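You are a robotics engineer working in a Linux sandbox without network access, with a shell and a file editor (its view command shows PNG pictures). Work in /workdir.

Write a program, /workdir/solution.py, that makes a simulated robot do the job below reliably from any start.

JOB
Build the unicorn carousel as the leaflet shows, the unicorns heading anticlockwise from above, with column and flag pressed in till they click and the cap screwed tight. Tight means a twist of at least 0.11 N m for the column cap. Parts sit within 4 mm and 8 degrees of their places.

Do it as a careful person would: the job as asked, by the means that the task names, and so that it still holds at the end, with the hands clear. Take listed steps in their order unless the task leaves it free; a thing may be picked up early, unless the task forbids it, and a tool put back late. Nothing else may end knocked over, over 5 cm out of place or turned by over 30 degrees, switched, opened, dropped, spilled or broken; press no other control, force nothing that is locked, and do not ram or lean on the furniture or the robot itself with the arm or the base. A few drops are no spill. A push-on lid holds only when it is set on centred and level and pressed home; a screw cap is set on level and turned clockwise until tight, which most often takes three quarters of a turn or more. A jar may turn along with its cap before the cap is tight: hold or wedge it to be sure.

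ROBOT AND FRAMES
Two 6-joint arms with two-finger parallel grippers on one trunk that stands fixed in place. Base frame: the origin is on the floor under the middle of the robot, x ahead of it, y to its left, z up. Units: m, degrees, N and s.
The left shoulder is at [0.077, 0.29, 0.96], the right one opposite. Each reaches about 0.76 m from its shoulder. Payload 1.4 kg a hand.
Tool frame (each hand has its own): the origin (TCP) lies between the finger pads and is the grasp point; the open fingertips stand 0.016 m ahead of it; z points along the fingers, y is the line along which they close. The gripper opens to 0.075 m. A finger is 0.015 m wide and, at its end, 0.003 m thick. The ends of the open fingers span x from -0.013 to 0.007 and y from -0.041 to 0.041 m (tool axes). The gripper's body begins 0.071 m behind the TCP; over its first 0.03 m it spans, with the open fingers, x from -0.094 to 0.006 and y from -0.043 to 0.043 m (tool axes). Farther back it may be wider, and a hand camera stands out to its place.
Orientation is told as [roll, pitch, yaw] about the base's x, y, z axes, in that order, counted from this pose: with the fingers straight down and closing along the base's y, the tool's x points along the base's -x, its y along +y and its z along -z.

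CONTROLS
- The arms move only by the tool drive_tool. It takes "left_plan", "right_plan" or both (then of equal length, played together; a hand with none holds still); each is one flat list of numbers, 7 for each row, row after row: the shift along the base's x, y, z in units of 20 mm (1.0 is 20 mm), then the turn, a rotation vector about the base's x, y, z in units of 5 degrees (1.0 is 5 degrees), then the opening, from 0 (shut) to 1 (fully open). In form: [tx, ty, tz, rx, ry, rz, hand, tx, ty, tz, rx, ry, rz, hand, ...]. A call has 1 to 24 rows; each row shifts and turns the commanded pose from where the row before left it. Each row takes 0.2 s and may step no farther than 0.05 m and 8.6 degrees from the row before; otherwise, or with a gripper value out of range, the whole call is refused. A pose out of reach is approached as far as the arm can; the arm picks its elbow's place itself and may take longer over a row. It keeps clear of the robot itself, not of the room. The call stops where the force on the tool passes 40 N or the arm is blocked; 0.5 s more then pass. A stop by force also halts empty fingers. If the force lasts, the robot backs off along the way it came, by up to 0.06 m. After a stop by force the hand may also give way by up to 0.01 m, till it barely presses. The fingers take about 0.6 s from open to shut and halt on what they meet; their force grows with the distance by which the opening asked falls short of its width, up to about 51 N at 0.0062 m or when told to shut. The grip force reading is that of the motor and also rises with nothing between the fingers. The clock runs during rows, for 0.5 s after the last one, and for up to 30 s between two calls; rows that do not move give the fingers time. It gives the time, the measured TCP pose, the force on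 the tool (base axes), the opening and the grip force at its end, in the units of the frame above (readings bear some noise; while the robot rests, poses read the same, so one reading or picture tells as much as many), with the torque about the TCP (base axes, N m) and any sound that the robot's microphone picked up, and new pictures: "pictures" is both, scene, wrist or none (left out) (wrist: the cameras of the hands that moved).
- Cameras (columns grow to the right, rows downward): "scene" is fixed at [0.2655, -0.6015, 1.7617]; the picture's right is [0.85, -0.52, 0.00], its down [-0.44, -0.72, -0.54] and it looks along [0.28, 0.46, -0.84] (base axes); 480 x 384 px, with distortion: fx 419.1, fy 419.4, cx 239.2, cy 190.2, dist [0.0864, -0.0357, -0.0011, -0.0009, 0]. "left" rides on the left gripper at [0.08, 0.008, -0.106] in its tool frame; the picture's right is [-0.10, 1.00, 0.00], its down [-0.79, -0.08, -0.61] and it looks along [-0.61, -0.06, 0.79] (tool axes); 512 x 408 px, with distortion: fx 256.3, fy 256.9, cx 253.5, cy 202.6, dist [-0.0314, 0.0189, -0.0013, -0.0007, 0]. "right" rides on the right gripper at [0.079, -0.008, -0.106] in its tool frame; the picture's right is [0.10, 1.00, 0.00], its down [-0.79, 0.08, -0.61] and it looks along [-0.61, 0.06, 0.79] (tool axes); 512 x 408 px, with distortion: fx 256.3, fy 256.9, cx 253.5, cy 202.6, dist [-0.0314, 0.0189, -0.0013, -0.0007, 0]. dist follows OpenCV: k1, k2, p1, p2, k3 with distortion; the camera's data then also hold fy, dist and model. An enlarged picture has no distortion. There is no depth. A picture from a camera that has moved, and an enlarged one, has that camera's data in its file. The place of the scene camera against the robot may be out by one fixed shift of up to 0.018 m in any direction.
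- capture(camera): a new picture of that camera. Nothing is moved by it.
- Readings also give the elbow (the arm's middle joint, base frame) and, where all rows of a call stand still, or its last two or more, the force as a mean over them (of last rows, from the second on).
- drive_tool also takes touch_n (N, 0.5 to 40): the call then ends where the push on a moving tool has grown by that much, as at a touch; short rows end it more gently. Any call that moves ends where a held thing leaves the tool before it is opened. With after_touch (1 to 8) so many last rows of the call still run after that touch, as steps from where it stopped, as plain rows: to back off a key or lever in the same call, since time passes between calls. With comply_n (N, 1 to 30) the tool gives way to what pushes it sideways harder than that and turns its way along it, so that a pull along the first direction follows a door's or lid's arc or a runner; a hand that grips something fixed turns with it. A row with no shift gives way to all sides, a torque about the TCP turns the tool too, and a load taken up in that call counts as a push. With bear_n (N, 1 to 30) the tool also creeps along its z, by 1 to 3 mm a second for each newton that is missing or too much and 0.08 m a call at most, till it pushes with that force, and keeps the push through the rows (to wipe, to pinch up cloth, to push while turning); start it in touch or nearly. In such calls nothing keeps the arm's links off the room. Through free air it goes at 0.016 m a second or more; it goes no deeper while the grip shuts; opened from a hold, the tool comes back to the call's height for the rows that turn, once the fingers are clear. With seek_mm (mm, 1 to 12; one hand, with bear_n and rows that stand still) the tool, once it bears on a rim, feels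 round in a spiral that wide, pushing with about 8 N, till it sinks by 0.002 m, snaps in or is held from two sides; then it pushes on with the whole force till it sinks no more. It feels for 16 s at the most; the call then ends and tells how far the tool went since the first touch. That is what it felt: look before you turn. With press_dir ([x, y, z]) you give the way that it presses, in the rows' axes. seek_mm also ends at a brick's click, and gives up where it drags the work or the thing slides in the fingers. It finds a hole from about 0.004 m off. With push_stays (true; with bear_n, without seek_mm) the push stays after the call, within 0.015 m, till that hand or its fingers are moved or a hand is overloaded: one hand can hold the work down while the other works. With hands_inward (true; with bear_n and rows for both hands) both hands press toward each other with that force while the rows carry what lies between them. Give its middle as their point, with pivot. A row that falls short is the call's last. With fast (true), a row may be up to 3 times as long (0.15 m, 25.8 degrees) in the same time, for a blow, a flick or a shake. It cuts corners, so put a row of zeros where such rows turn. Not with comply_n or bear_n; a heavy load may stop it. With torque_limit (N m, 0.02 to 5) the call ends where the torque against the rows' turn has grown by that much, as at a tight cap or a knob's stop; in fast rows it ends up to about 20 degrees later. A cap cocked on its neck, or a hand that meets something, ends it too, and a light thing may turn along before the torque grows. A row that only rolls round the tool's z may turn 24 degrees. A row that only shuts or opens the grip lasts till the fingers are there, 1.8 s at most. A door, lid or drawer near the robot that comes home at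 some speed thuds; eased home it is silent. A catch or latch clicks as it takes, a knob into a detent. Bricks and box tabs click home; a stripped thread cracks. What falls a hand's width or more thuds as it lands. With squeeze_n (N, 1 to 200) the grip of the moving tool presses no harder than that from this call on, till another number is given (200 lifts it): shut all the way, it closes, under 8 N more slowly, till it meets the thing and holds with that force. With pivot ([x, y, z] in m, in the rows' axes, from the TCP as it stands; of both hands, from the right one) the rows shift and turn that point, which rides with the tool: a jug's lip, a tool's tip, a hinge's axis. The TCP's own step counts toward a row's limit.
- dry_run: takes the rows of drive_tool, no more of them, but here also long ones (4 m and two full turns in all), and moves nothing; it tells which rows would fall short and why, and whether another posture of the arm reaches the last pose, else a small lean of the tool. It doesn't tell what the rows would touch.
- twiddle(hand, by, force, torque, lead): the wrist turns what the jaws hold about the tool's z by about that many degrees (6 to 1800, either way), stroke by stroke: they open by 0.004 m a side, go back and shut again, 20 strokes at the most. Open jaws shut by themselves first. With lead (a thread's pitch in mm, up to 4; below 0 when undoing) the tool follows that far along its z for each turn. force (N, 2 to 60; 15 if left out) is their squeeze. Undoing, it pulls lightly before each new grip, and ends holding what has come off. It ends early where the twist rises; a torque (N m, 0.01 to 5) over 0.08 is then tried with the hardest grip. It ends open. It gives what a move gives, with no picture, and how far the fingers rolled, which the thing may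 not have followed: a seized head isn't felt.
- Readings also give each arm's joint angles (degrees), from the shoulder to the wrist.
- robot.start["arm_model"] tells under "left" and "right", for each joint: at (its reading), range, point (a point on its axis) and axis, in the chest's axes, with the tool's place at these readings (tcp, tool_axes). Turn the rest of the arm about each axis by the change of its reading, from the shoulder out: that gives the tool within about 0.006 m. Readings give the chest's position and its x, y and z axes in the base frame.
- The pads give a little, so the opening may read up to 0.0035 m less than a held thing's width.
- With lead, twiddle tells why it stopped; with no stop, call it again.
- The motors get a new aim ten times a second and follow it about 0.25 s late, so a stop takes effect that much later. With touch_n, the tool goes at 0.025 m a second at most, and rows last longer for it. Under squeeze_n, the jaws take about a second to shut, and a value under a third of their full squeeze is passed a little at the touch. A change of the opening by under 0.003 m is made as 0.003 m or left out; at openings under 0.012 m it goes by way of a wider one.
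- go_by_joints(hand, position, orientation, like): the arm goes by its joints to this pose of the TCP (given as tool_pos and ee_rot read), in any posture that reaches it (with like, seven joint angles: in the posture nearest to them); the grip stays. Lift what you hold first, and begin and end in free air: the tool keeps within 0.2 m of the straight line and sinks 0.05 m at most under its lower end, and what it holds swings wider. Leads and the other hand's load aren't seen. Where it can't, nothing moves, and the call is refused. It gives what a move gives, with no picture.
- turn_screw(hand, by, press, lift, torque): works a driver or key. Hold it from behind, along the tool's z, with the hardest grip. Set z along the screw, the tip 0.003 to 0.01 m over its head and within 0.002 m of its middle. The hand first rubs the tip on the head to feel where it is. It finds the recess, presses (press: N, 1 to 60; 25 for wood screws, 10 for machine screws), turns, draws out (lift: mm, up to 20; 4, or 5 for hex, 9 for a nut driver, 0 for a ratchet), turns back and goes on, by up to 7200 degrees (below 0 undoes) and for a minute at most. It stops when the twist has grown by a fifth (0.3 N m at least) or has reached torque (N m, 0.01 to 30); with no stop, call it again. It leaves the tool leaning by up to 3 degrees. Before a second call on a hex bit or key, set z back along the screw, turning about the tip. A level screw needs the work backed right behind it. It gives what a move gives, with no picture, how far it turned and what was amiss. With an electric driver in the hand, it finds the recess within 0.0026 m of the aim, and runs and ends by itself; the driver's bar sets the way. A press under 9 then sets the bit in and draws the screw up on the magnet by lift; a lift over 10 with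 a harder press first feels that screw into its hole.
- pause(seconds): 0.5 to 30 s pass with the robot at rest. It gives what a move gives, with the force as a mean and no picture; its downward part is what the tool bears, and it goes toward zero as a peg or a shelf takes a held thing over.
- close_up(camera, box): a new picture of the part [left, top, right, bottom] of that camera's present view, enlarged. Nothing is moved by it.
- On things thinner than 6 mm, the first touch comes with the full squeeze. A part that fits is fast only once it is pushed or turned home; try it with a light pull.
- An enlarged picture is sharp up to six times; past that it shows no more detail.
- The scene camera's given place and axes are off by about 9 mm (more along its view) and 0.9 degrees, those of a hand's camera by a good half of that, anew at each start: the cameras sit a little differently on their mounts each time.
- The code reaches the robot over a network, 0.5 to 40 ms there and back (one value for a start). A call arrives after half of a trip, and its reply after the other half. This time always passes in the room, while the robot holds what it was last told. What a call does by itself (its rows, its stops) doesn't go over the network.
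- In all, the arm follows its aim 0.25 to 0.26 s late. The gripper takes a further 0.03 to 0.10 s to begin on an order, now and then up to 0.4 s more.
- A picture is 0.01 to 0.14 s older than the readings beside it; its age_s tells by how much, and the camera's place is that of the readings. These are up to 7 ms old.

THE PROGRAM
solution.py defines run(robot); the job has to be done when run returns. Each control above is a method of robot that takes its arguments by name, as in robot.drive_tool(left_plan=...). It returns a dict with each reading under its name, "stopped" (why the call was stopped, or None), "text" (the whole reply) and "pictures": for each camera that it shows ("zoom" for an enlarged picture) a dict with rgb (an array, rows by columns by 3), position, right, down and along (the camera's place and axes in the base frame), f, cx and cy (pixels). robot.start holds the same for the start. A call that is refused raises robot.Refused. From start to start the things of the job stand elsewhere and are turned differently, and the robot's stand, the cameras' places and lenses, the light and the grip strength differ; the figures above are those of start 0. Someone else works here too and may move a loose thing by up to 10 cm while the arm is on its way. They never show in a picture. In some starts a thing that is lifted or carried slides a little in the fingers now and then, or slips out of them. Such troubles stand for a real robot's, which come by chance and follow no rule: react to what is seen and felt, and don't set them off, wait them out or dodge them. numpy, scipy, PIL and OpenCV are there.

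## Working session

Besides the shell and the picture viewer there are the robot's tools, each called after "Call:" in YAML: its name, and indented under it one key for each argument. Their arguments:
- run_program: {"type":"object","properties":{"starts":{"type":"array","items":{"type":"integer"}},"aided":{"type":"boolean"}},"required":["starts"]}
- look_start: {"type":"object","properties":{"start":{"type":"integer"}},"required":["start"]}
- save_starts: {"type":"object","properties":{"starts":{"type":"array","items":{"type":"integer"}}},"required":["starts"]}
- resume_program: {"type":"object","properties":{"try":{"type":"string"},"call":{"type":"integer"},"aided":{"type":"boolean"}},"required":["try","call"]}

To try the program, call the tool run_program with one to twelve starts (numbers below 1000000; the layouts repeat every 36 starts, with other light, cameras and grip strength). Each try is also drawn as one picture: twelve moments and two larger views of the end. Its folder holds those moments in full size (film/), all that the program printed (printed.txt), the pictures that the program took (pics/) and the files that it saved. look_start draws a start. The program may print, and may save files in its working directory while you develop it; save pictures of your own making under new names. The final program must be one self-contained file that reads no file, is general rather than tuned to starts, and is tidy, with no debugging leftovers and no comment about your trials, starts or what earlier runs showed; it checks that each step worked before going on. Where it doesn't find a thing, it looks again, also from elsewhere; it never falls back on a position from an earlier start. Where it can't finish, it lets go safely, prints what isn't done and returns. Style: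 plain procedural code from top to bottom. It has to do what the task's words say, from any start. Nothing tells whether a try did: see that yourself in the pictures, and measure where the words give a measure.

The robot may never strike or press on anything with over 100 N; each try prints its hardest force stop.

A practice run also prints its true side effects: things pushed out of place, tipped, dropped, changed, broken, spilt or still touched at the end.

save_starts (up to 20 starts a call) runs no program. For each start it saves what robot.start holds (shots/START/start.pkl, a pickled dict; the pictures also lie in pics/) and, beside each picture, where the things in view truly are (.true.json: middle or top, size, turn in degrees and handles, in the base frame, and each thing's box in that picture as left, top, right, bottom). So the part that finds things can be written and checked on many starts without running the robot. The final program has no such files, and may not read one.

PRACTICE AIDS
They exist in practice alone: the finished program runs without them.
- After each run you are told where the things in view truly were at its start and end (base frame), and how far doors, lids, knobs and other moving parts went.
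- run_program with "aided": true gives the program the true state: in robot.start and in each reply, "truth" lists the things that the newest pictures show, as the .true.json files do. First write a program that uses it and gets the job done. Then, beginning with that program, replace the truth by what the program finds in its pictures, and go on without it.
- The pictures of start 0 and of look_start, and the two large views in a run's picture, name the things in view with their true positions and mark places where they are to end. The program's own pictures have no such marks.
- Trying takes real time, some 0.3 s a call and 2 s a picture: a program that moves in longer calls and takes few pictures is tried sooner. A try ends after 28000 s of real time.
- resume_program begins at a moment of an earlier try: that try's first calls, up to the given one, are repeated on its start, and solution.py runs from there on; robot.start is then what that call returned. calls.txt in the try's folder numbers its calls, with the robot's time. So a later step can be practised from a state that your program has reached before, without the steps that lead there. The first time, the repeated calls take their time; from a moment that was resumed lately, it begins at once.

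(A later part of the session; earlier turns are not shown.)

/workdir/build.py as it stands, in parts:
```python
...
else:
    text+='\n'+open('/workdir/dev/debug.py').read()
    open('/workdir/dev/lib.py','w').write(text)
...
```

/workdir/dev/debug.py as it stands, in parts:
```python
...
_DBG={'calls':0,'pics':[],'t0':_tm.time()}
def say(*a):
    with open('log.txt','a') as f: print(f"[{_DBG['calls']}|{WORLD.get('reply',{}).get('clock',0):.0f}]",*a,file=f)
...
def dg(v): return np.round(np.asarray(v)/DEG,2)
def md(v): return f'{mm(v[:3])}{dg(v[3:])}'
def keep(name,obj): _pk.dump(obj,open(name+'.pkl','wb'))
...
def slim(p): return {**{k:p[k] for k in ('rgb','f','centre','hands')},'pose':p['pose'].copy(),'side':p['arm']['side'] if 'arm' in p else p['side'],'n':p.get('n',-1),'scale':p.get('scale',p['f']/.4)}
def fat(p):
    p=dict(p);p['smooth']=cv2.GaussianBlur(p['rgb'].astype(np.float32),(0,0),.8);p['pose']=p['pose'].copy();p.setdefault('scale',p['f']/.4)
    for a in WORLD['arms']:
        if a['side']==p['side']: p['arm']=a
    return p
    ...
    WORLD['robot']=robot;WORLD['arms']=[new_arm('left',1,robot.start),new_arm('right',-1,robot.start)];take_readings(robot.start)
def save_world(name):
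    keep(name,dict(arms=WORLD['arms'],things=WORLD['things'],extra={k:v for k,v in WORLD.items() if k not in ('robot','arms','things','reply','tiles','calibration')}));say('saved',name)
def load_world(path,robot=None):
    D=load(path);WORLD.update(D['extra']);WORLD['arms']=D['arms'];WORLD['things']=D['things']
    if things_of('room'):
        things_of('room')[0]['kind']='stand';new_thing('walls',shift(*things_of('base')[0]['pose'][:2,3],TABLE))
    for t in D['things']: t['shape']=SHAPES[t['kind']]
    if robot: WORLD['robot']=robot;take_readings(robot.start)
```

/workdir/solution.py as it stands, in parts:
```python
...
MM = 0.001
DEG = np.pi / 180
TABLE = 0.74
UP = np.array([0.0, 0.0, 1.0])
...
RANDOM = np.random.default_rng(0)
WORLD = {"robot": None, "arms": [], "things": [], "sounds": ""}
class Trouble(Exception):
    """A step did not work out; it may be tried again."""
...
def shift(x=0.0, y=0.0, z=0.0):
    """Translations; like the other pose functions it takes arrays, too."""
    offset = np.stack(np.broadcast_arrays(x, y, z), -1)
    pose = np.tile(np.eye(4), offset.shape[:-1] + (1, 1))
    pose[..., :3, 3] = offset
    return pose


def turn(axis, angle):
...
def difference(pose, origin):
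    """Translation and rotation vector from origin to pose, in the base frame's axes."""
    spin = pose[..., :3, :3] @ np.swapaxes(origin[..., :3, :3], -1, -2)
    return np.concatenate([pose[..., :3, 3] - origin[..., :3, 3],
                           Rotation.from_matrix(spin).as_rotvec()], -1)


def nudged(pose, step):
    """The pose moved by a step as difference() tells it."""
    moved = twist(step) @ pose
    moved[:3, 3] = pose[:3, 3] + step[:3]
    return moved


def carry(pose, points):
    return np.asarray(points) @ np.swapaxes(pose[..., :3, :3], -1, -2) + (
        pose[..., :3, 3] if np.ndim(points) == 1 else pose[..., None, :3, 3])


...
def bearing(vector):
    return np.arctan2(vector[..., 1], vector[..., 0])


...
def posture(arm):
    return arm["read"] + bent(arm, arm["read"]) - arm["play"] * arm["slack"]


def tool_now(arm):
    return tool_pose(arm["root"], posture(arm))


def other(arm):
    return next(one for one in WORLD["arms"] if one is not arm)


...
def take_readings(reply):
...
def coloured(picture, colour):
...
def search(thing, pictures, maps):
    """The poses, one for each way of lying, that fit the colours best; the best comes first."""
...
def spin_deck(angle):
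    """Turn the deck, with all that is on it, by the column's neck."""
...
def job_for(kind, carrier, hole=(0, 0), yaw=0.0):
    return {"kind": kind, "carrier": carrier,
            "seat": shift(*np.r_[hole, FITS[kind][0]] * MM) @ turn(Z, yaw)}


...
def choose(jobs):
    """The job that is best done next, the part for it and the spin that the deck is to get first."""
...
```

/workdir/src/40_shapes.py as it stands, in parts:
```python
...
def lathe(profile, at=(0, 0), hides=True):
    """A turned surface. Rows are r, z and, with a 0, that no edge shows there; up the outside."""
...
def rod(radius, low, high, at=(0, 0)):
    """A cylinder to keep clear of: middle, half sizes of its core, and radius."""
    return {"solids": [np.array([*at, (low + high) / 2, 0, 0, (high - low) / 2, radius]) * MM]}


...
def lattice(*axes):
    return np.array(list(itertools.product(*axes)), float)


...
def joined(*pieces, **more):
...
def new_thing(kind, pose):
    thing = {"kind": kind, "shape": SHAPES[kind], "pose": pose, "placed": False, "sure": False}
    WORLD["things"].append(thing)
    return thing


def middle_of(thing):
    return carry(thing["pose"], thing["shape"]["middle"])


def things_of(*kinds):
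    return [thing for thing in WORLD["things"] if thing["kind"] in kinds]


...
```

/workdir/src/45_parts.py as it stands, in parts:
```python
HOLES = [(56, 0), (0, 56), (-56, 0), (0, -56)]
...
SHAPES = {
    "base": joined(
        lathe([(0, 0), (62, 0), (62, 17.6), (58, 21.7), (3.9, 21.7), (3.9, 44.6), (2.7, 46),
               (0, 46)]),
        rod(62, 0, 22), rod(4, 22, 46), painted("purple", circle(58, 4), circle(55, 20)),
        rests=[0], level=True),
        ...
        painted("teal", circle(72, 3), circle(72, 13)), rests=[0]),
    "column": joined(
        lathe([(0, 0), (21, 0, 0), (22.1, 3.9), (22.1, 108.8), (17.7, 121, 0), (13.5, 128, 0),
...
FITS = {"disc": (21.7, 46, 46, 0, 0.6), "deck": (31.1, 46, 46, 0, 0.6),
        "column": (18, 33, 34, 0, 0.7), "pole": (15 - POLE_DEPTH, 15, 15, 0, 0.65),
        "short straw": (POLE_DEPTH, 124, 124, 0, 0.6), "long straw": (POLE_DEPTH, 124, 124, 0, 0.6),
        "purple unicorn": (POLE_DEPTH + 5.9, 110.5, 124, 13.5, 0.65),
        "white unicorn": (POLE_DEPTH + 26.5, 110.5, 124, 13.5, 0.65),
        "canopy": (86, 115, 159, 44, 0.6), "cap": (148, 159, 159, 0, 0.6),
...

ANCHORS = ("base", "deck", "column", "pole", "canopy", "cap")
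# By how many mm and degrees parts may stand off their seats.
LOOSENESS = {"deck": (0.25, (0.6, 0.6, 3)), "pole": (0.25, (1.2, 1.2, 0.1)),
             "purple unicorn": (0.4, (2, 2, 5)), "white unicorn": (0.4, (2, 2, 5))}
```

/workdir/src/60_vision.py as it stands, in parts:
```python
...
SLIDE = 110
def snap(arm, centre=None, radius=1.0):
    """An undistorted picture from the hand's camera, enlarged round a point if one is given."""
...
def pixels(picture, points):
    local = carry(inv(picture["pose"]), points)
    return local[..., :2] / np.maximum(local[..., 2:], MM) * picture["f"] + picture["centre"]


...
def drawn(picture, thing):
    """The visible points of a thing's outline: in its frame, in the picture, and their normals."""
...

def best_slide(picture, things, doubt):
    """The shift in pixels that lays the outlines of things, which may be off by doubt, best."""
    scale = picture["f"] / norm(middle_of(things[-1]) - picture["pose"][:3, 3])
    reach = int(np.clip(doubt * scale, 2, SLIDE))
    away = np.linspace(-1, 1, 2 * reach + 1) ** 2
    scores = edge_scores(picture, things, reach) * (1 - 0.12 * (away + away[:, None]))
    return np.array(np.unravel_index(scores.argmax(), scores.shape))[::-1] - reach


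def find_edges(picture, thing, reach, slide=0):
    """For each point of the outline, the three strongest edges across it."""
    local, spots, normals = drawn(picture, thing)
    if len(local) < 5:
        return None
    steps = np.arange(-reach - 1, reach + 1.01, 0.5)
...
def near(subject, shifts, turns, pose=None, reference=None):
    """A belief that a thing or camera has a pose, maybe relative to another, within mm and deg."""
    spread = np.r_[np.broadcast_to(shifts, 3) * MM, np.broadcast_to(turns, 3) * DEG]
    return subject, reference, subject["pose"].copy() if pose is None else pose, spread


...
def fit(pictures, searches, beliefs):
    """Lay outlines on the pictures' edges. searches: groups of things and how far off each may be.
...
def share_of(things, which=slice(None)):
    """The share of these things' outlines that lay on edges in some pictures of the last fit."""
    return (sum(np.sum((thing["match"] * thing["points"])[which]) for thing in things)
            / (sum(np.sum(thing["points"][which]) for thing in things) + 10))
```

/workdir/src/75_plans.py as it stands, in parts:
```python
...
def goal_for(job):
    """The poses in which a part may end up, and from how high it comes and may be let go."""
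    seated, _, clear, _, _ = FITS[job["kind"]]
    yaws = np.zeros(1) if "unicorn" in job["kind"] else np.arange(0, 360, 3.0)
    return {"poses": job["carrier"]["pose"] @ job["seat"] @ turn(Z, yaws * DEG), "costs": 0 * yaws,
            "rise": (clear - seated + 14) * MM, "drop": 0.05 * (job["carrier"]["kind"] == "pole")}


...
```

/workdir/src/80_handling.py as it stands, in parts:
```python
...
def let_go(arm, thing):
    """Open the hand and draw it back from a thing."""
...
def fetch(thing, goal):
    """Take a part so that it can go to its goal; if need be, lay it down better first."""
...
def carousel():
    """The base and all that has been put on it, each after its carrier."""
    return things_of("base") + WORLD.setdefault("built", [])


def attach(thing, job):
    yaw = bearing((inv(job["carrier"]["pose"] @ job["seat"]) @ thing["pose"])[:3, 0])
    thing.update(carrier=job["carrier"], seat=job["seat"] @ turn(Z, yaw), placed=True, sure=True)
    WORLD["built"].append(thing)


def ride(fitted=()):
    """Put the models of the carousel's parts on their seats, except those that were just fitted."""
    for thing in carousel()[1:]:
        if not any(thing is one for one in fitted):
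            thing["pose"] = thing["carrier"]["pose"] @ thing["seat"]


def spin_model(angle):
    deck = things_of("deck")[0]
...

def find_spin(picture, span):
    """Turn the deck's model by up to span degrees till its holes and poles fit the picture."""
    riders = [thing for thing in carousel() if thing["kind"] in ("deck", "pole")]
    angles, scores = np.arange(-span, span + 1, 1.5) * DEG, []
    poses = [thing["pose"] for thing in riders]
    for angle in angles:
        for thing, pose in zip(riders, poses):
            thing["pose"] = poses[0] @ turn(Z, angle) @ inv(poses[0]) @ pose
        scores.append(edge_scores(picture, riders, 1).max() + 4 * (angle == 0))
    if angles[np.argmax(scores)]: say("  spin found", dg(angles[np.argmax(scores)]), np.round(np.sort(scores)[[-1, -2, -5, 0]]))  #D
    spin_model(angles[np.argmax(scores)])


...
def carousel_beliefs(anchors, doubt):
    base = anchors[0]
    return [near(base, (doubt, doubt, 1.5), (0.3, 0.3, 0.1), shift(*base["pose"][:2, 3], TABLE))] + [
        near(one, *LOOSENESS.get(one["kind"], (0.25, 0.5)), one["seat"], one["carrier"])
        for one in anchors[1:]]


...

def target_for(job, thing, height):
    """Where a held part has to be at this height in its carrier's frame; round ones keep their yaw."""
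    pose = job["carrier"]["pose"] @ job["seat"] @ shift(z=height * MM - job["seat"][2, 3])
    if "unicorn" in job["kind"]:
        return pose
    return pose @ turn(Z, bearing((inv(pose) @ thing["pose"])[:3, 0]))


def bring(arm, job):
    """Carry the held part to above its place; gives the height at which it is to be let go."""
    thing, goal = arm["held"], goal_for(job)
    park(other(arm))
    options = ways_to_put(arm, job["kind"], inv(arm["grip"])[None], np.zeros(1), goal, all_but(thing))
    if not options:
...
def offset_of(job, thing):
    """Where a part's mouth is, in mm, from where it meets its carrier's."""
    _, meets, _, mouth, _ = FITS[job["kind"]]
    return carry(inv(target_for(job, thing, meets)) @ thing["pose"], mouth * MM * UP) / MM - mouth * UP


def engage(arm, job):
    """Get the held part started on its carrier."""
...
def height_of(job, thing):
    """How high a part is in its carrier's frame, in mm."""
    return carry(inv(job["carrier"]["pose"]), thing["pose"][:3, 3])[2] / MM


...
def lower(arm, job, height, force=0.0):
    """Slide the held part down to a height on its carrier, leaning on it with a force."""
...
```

View /tmp/a.png

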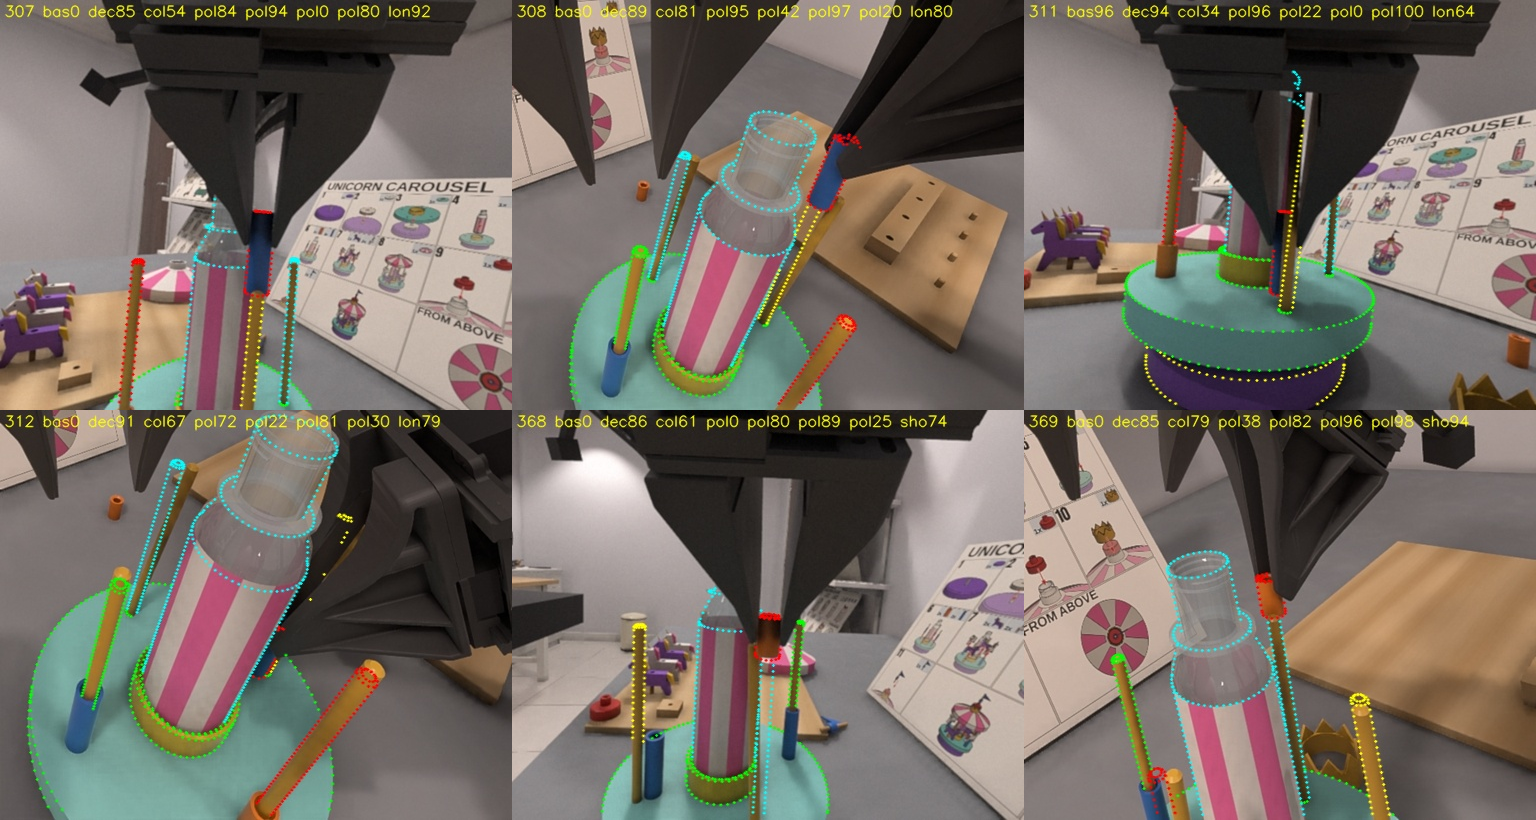

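```bash
cd /workdir; cat > /tmp/ed.py <<'EOF'
import re
def sub(path, old, new, count=1):
    s=open(path).read()
    assert old in s, (path, old[:60])
    open(path,'w').write(s.replace(old,new,count))
def func(path, name, new):
    """replace a whole top-level function"""
    s=open(path).read()
    m=re.search(r'^def '+name+r'\(.*?(?=^\S|\Z)', s[:], re.S|re.M) 
    i=s.index('def '+name+'(') if s.startswith('def '+name+'(') else s.index('\ndef '+name+'(')+1
    m=re.search(r'\n\n\n(?=\S)', s[i:])
    j=i+m.start() if m else len(s.rstrip('\n'))
    if new.strip(): s=s[:i]+new.strip('\n')+s[j:]
    else: s=s[:i].rstrip('\n')+s[j:]
    open(path,'w').write(s)
EOF
cp /tmp/ed.py dev/ed.py; cat > /tmp/e1.py <<'EOF'
import sys; sys.path.insert(0,'/workdir/dev')
from ed import *
V='/workdir/src/60_vision.py'; H='/workdir/src/80_handling.py'; P='/workdir/src/45_parts.py'
func(V,'edge_scores','''
def edge_maps(picture):
    """How much there is of an edge at each pixel, for twelve directions; with a margin of SLIDE."""
    if "edges" not in picture:
        gx, gy = [cv2.Sobel(picture["smooth"], -1, *way, scale=0.125) for way in ((1, 0), (0, 1))]
        xx, xy, yy = (gx * gx).sum(2), (gx * gy).sum(2), (gy * gy).sum(2)
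        maps = []
        for angle in np.arange(12) * np.pi / 12:
            c, s = float(np.cos(angle)), float(np.sin(angle))
            share = (xx * c * c + 2 * xy * c * s + yy * s * s) / (xx + yy + 25)
            maps.append(np.pad(cv2.GaussianBlur(share ** 3, (0, 0), 1.3), SLIDE))
        picture["edges"] = np.array(maps)
    return picture["edges"]


def directions(normals):
    return np.round(bearing(normals) * 12 / np.pi).astype(int) % 12


def edge_scores(picture, thing, motions):
    """How well a thing's outline would lie on the picture's edges after each of some motions."""
    local, _, normals = drawn(picture, thing)
    maps = edge_maps(picture)
    spots = np.round(pixels(picture, carry(motions @ thing["pose"], local))).astype(int) + SLIDE
    x, y = np.moveaxis(spots.clip(0, np.array(maps.shape[:0:-1]) - 1), -1, 0)
    return maps[directions(normals), y, x].sum(-1)
''')
func(V,'best_slide','''
def best_slide(picture, things, doubt):
    """The shift in pixels that lays the outlines of things, which may be off by doubt, best."""
    scale = picture["f"] / norm(middle_of(things[-1]) - picture["pose"][:3, 3])
    reach = int(np.clip(doubt * scale, 2, SLIDE))
    size, away = 2 * reach + 1, np.linspace(-1, 1, 2 * reach + 1) ** 2
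    scores, maps = np.full((size, size), 1e-6, np.float32), edge_maps(picture)
    for thing in things:
        _, spots, normals = drawn(picture, thing)
        for (x, y), way in zip(np.round(spots).astype(int) + SLIDE - reach, directions(normals)):
            scores += maps[way, y:y + size, x:x + size]
    scores *= 1 - 0.12 * (away + away[:, None])
    return np.array(np.unravel_index(scores.argmax(), scores.shape))[::-1] - reach
''')
func(H,'attach','''
def attach(thing, job):
    yaw = bearing((inv(job["carrier"]["pose"] @ job["seat"]) @ thing["pose"])[:3, 0])
    thing.update(carrier=job["carrier"], placed=True, sure=True, lean=np.eye(4),
                 seat=job["seat"] @ turn(Z, yaw * (job["kind"] != "pole")))
    WORLD["built"].append(thing)
    ride(carousel()[:-1])
''')
sub(H,'''thing["carrier"]["pose"] @ thing["seat"]


def spin_model''','''thing["carrier"]["pose"] @ thing["seat"] @ thing["lean"]


def spin_model''')
func(H,'find_spin','''
def find_poles(pictures, span):
    """Find how far the deck has spun, up to span degrees, and how each pole leans in its hole."""
    deck = things_of("deck")[0]
    spins = np.arange(-span, span + 1) * DEG
    tilts = lattice(*[np.linspace(-5, 5, 21) * DEG] * 2)
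    tilts = tilts[norm(tilts, axis=1) < 5.1 * DEG]
    leans = shift(z=6 * MM) @ turn(X, tilts[:, 0]) @ turn(Y, tilts[:, 1]) @ shift(z=-6 * MM)
    totals, poles = 3.0 * (spins == 0), []
    for hole in np.array(HOLES) * MM:
        foot = deck["pose"] @ shift(*hole)
        moves = shift(*(carry(deck["pose"] @ turn(Z, spins), np.r_[hole, 0]) - foot[:3, 3]).T)
        rim = {"shape": SHAPES["hole"], "pose": foot, "original": deck}
        totals += sum(edge_scores(picture, rim, moves) for picture in pictures)
        for pole in riders(deck, "pole"):
            if norm(pole["seat"][:2, 3] - hole) < MM:
                motions = moves[:, None] @ deck["pose"] @ pole["seat"] @ leans @ inv(pole["pose"])
                scores = -0.4 * norm(difference(leans, pole["lean"])[:, 3:], axis=1) / DEG
                for picture in pictures:
                    scores = scores + gold_scores(picture, pole, motions) + sum(
                        edge_scores(picture, one, motions)
                        for one in [pole] + riders(pole, "short straw", "long straw"))
                totals += scores.max(1)
                poles.append((pole, scores.argmax(1)))
    for pole, best in poles:
        pole["lean"] = leans[best[totals.argmax()]]
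    if abs(spins[totals.argmax()]) > 1.5 * DEG: say("  spin found", dg(spins[totals.argmax()]), np.round(np.sort(totals)[[-1, -2, -5, 0]]))  #D
    spin_model(spins[totals.argmax()])


def gold_scores(picture, pole, motions):
    """How much of a pole's middle line would show its colour after each of some motions."""
    middle = carry(motions @ pole["pose"], drawn(picture, pole)[0][::3] * UP)
    gold = np.pad(coloured(picture, "gold"), 1)
    spots = (np.round(pixels(picture, middle)).astype(int) + 1).clip(0, np.array(gold.shape[::-1]) - 1)
    return 1.5 * gold[spots[..., 1], spots[..., 0]].sum(-1)


def riders(carrier, *kinds):
    return [thing for thing in carousel()[1:] if thing["carrier"] is carrier and thing["kind"] in kinds]
''')
func(H,'look','''
def find_axle(pictures):
    """Fit the parts on the carousel's axis; gives them and the beliefs about them.

    The second picture finds them. Then the first one's camera is taken to be right, so that all
    comes out in its arm's own frame.
    """
    axle = [one for one in carousel() if one["kind"] in ANCHORS]
    base, camera = axle[0], pictures[1]["pose"]
    home = shift(*base["pose"][:2, 3], TABLE)
    for attempt in range(5):
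        jitter = RANDOM.normal(0, min(attempt, 1), 6) * np.r_[[2 * MM] * 3, DEG, DEG, 0]
        base["pose"], pictures[1]["pose"] = nudged(home, jitter), camera
        ride()
        fit(pictures[1:], [(axle, (8 + 4 * attempt) * MM)], carousel_beliefs(axle, 8))
        beliefs = carousel_beliefs(axle, 3) + [near(pictures[1], 2, 0.4)]
        fit(pictures, [(axle, 5 * MM)], beliefs)
        ride(axle)
        say("  axle", f"{share_of(axle, 0):.2f} {share_of(axle, 1):.2f}", sum(one["points"] for one in axle), "base", md(difference(base["pose"], home)), "cam", md(difference(pictures[1]["pose"], camera)))  #D
        if share_of(axle) > 0.72 - 0.04 * attempt:
            return axle, beliefs
    base["pose"] = home
    ride()
    raise Trouble("the carousel is not as it was")


def look(arm, point, thing=None, spread=(1, 1), span=9):
    """Fit the carousel, and a thing that may be off by spread, in both hands' pictures.

    The deck may have spun by span degrees.
    """
    pictures = [snap(one, point, 0.095) for one in (arm, other(arm))]
    looked(pictures, arm, thing, spread, span)  #D
    study(pictures, thing, spread, span)
    if thing and thing is arm["held"]:
        arm["grip"] = inv(tool_now(arm)) @ thing["pose"]


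def study(pictures, thing, spread, span):
    group, beliefs = find_axle(pictures)
    base, decks = group[0], group[1:2]
    poles = []
    if decks and not things_of("canopy")[0]["placed"]:
        find_poles(pictures, span)
        poles = riders(decks[0], "pole")
        straws = [one for pole in poles for one in riders(pole, "short straw", "long straw")]
        beliefs = carousel_beliefs(group + poles + straws, 3) + beliefs[-1:]
        group = group + poles + straws
    searches = [(group, 0)]
    if thing:
        was = thing["pose"]  #D
        searches.append(([thing], 2.5 * spread[0] * MM))
        beliefs.append(near(thing, *spread))
    fit(pictures, searches, beliefs)
    for deck in decks:
        spin = bearing((inv(base["pose"] @ deck["seat"]) @ deck["pose"])[:3, 0])
        deck["seat"] = deck["seat"] @ turn(Z, spin)
    for pole in poles:
        pole["lean"] = inv(pole["carrier"]["pose"] @ pole["seat"]) @ pole["pose"]
    ride(group)
    if thing: say("look", thing["kind"], thing["match"], thing["points"], md(difference(thing["pose"], was)))  #D
    if poles: say("  poles", *[f"{share_of([p]):.2f}{dg(difference(p['lean'], np.eye(4))[3:5]).round(1)}" for p in poles])  #D
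''')
func(H,'target_for','''
def target_for(job, thing, height):
    """Where a held part has to be at this height in its carrier's frame.

    Round parts keep their yaw, and over a leaning pole parts stay upright.
    """
    carrier, mouth = job["carrier"], FITS[job["kind"]][3] * MM
    place = job["seat"] @ shift(z=height * MM + mouth - job["seat"][2, 3])
    pose = carrier["pose"] @ inv(carrier["lean"]) @ place
    pose[:3, 3] = (carrier["pose"] @ place)[:3, 3]
    yaw = 0.0 if "unicorn" in job["kind"] else bearing((inv(pose) @ thing["pose"])[:3, 0])
    return pose @ turn(Z, yaw) @ shift(z=-mouth)
''')
sub(P,'''    "column": joined(''','''    "hole": joined(lathe([(4, 15, 0), (3.1, 15)], hides=False), rod(4, 3, 15)),
    "column": joined(''')
sub(P,'ANCHORS = ("base", "deck", "column", "pole", "canopy", "cap")','ANCHORS = ("base", "deck", "column", "canopy", "cap")')
sub(P,'"pole": (0.25, (1.2, 1.2, 0.1)),','"pole": (0.4, (3, 3, 0.1)),')
sub('/workdir/src/40_shapes.py','''    thing = {"kind": kind, "shape": SHAPES[kind], "pose": pose, "placed": False, "sure": False}''','''    thing = {"kind": kind, "shape": SHAPES[kind], "pose": pose, "lean": np.eye(4),
             "placed": False, "sure": False}''')
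sub('/workdir/src/75_plans.py','''    return {"poses": job["carrier"]["pose"] @ job["seat"] @ turn(Z, yaws * DEG), "costs": 0 * yaws,''','''    upright = job["carrier"]["pose"] @ inv(job["carrier"]["lean"])
    return {"poses": upright @ job["seat"] @ turn(Z, yaws * DEG), "costs": 0 * yaws,''')
D='/workdir/dev/debug.py'
sub(D,'''    for t in D['things']: t['shape']=SHAPES[t['kind']]''','''    for t in D['things']: t['shape']=SHAPES[t['kind']];t.setdefault('lean',np.eye(4))''')
s=open(D).read()
s+='''def bare():
    shapes=[t.pop('shape') for t in WORLD['things']]
    return shapes
def looked(pictures,arm,thing,spread,span):
    if not _DBG.get('looks'): return
    _os.makedirs('looks',exist_ok=True);shapes=bare()
    P=[dict(slim(p),rgb=cv2.imencode('.jpg',p['rgb'],[cv2.IMWRITE_JPEG_QUALITY,97])[1]) for p in pictures]
    keep(f"looks/{_DBG['calls']:04d}",dict(arms=WORLD['arms'],things=WORLD['things'],extra=dict(built=WORLD.get('built',[])),args=(P,arm,thing,spread,span)))
    for t,s in zip(WORLD['things'],shapes): t['shape']=s
def load_look(path):
    P,arm,thing,spread,span=load_world(path)['args']
    return [fat(dict(p,rgb=cv2.imdecode(p['rgb'],1))) for p in P],arm,thing,spread,span
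'''
s=s.replace("    if robot: WORLD['robot']=robot;take_readings(robot.start)\n","    if robot: WORLD['robot']=robot;take_readings(robot.start)\n    return D\n")
s=s.replace("""def save_world(name):
    keep(""","""def save_world(name):
    shapes=bare();keep(""").replace("""'calibration')}));say('saved',name)""","""'calibration')}));say('saved',name)
    for t,s in zip(WORLD['things'],shapes): t['shape']=s""")
open(D,'w').write(s)
EOF
python3 /tmp/e1.py; cat > dev/t_x.py <<'EOF'
def desc(pl):
    if pl is None: return None
    a=pl['arm'];h=pl['hold'];z=h[:3,2];x=h[:3,0]
    return f"{a['side'][0]} c{pl['cost']:.2f} al {np.arctan2(-x[2],-z[2])/DEG:.0f} z {h[2,3]/MM:.0f} op {pl['opening']/MM:.0f}"
def put(job,th):
    kind=job['kind'];say('PUT',kind,f"real {_tm.time()-_DBG['t0']:.0f}")
    arm=fetch(th,goal_for(job));drop=bring(arm,job);say(arm['side'],dg(posture(arm)),'drop',drop,desc(dict(arm=arm,hold=inv(arm['grip']),cost=0,opening=0)))
    P=lambda:carry(th['pose'],FITS[kind][3]*MM*UP)
    look(arm,P(),th,(3,3),21)
    engage(arm,job)
    job['carrier']['lean']=np.eye(4);ride()
    lower(arm,job,FITS[kind][1]-25);look(arm,P(),th,(1,2));say('offset',offset_of(job,th))
    job['carrier']['lean']=np.eye(4);ride()
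    lower(arm,job,FITS[kind][0]+max(drop/MM,8 if 'straw' in kind else 4));look(arm,P(),th,(1,2));say('height',height_of(job,th)-FITS[kind][0],offset_of(job,th))
    let_go(arm,th)
    th['pose']=target_for(job,th,FITS[kind][0])
    look(arm,middle_of(th),th,(2,4));say('SEAT',md(difference(th['pose'],job['carrier']['pose']@job['seat'])))
    attach(th,job)
def step(jobs,name):
    while jobs:
        job,th,spin=choose(jobs)
        if spin: spin_deck(spin)
        put(job,th);jobs=[j for j in jobs if j is not job]
    save_world('w_'+name)
def run(robot):
    load_world('/workdir/runs/030_start5/w_poles.pkl',robot);_DBG['draw']=1;_DBG['looks']=1
    for p in things_of('pole'): p['seat']=shift(*p['seat'][:3,3])@turn(Z,bearing(p['seat'][:3,3])+90*DEG)
    ride()
    try:
        P=sorted(things_of('pole'),key=lambda p:bearing(p['seat'][:3,3]))
        step([job_for(['short straw','long straw'][k%2],p) for k,p in enumerate(P)],'straws')
        step([job_for(['purple unicorn','white unicorn'][k%2],p) for k,p in enumerate(P)],'unicorns')
    except Trouble as e: print('TROUBLE',e)
EOF
./build.py dev/t_x.py; ./build.py lib; python3 -m pyflakes solution.py 2>&1 | head
```

```text
python3.13: No module named pyflakes
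```

Call:
resume_program:
  try: "030_start5"
  call: 481

```text
start 5: the program ran to its end; ended at 1406 s after 247 calls; force stops 0; side effects: merry unicorn3 is still touched; merry column is still touched; picture: runs/031_start5/film.png
truly, at the start (base frame, m): carousel base middle [0.47, -0.022, 0.763], turned -72.0 degrees; bearing disc middle [0.449, -0.552, 0.745], turned 178.0 degrees; carousel deck middle [0.598, -0.414, 0.764], turned 131.0 degrees; carousel pole middle [0.427, -0.277, 0.811], turned -90.0 degrees; long straw middle [0.625, -0.027, 0.76], turned -78.0 degrees; foam unicorn middle [0.382, 0.332, 0.779], turned 175.0 degrees; carousel pole middle [0.427, -0.327, 0.811], turned -90.0 degrees; short straw middle [0.625, -0.132, 0.749], turned 160.0 degrees; foam unicorn middle [0.377, 0.282, 0.779], turned 175.0 degrees; carousel pole middle [0.427, -0.377, 0.811], turned -90.0 degrees; long straw middle [0.437, -0.454, 0.769], turned 39.0 degrees; foam unicorn middle [0.372, 0.232, 0.779], turned 175.0 degrees; carousel pole middle [0.427, -0.427, 0.811], turned -90.0 degrees; short straw middle [0.401, -0.173, 0.749], turned -17.0 degrees; foam unicorn middle [0.367, 0.182, 0.779], turned 175.0 degrees; striped canopy middle [0.582, 0.334, 0.774], turned -23.0 degrees
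truly, at the end (base frame, m): carousel base middle [0.47, -0.022, 0.763], turned -72.0 degrees; carousel deck middle [0.471, -0.022, 0.79], turned -70.0 degrees; carousel pole middle [0.528, -0.007, 0.833], turned 131.0 degrees; long straw middle [0.493, -0.073, 0.808], turned 140.0 degrees; foam unicorn middle [0.382, 0.333, 0.779], turned 174.0 degrees; carousel pole middle [0.457, 0.032, 0.84], turned -175.0 degrees; short straw middle [0.42, -0.04, 0.804], turned -167.0 degrees; foam unicorn middle [0.377, 0.283, 0.779], turned 174.0 degrees; carousel pole middle [0.497, -0.073, 0.838], turned 147.0 degrees; long straw middle [0.454, 0.031, 0.81], turned -106.0 degrees; foam unicorn middle [0.457, 0.031, 0.846], turned -161.0 degrees; carousel pole middle [0.424, -0.038, 0.845], turned -85.0 degrees; short straw middle [0.524, -0.004, 0.793], turned -115.0 degrees; foam unicorn middle [0.532, -0.011, 0.887], turned 116.0 degrees; striped canopy middle [0.583, 0.335, 0.774], turned -23.0 degrees; roof crown middle [0.516, -0.146, 0.752], turned -143.0 degrees
TROUBLE the carousel is not as it was
```

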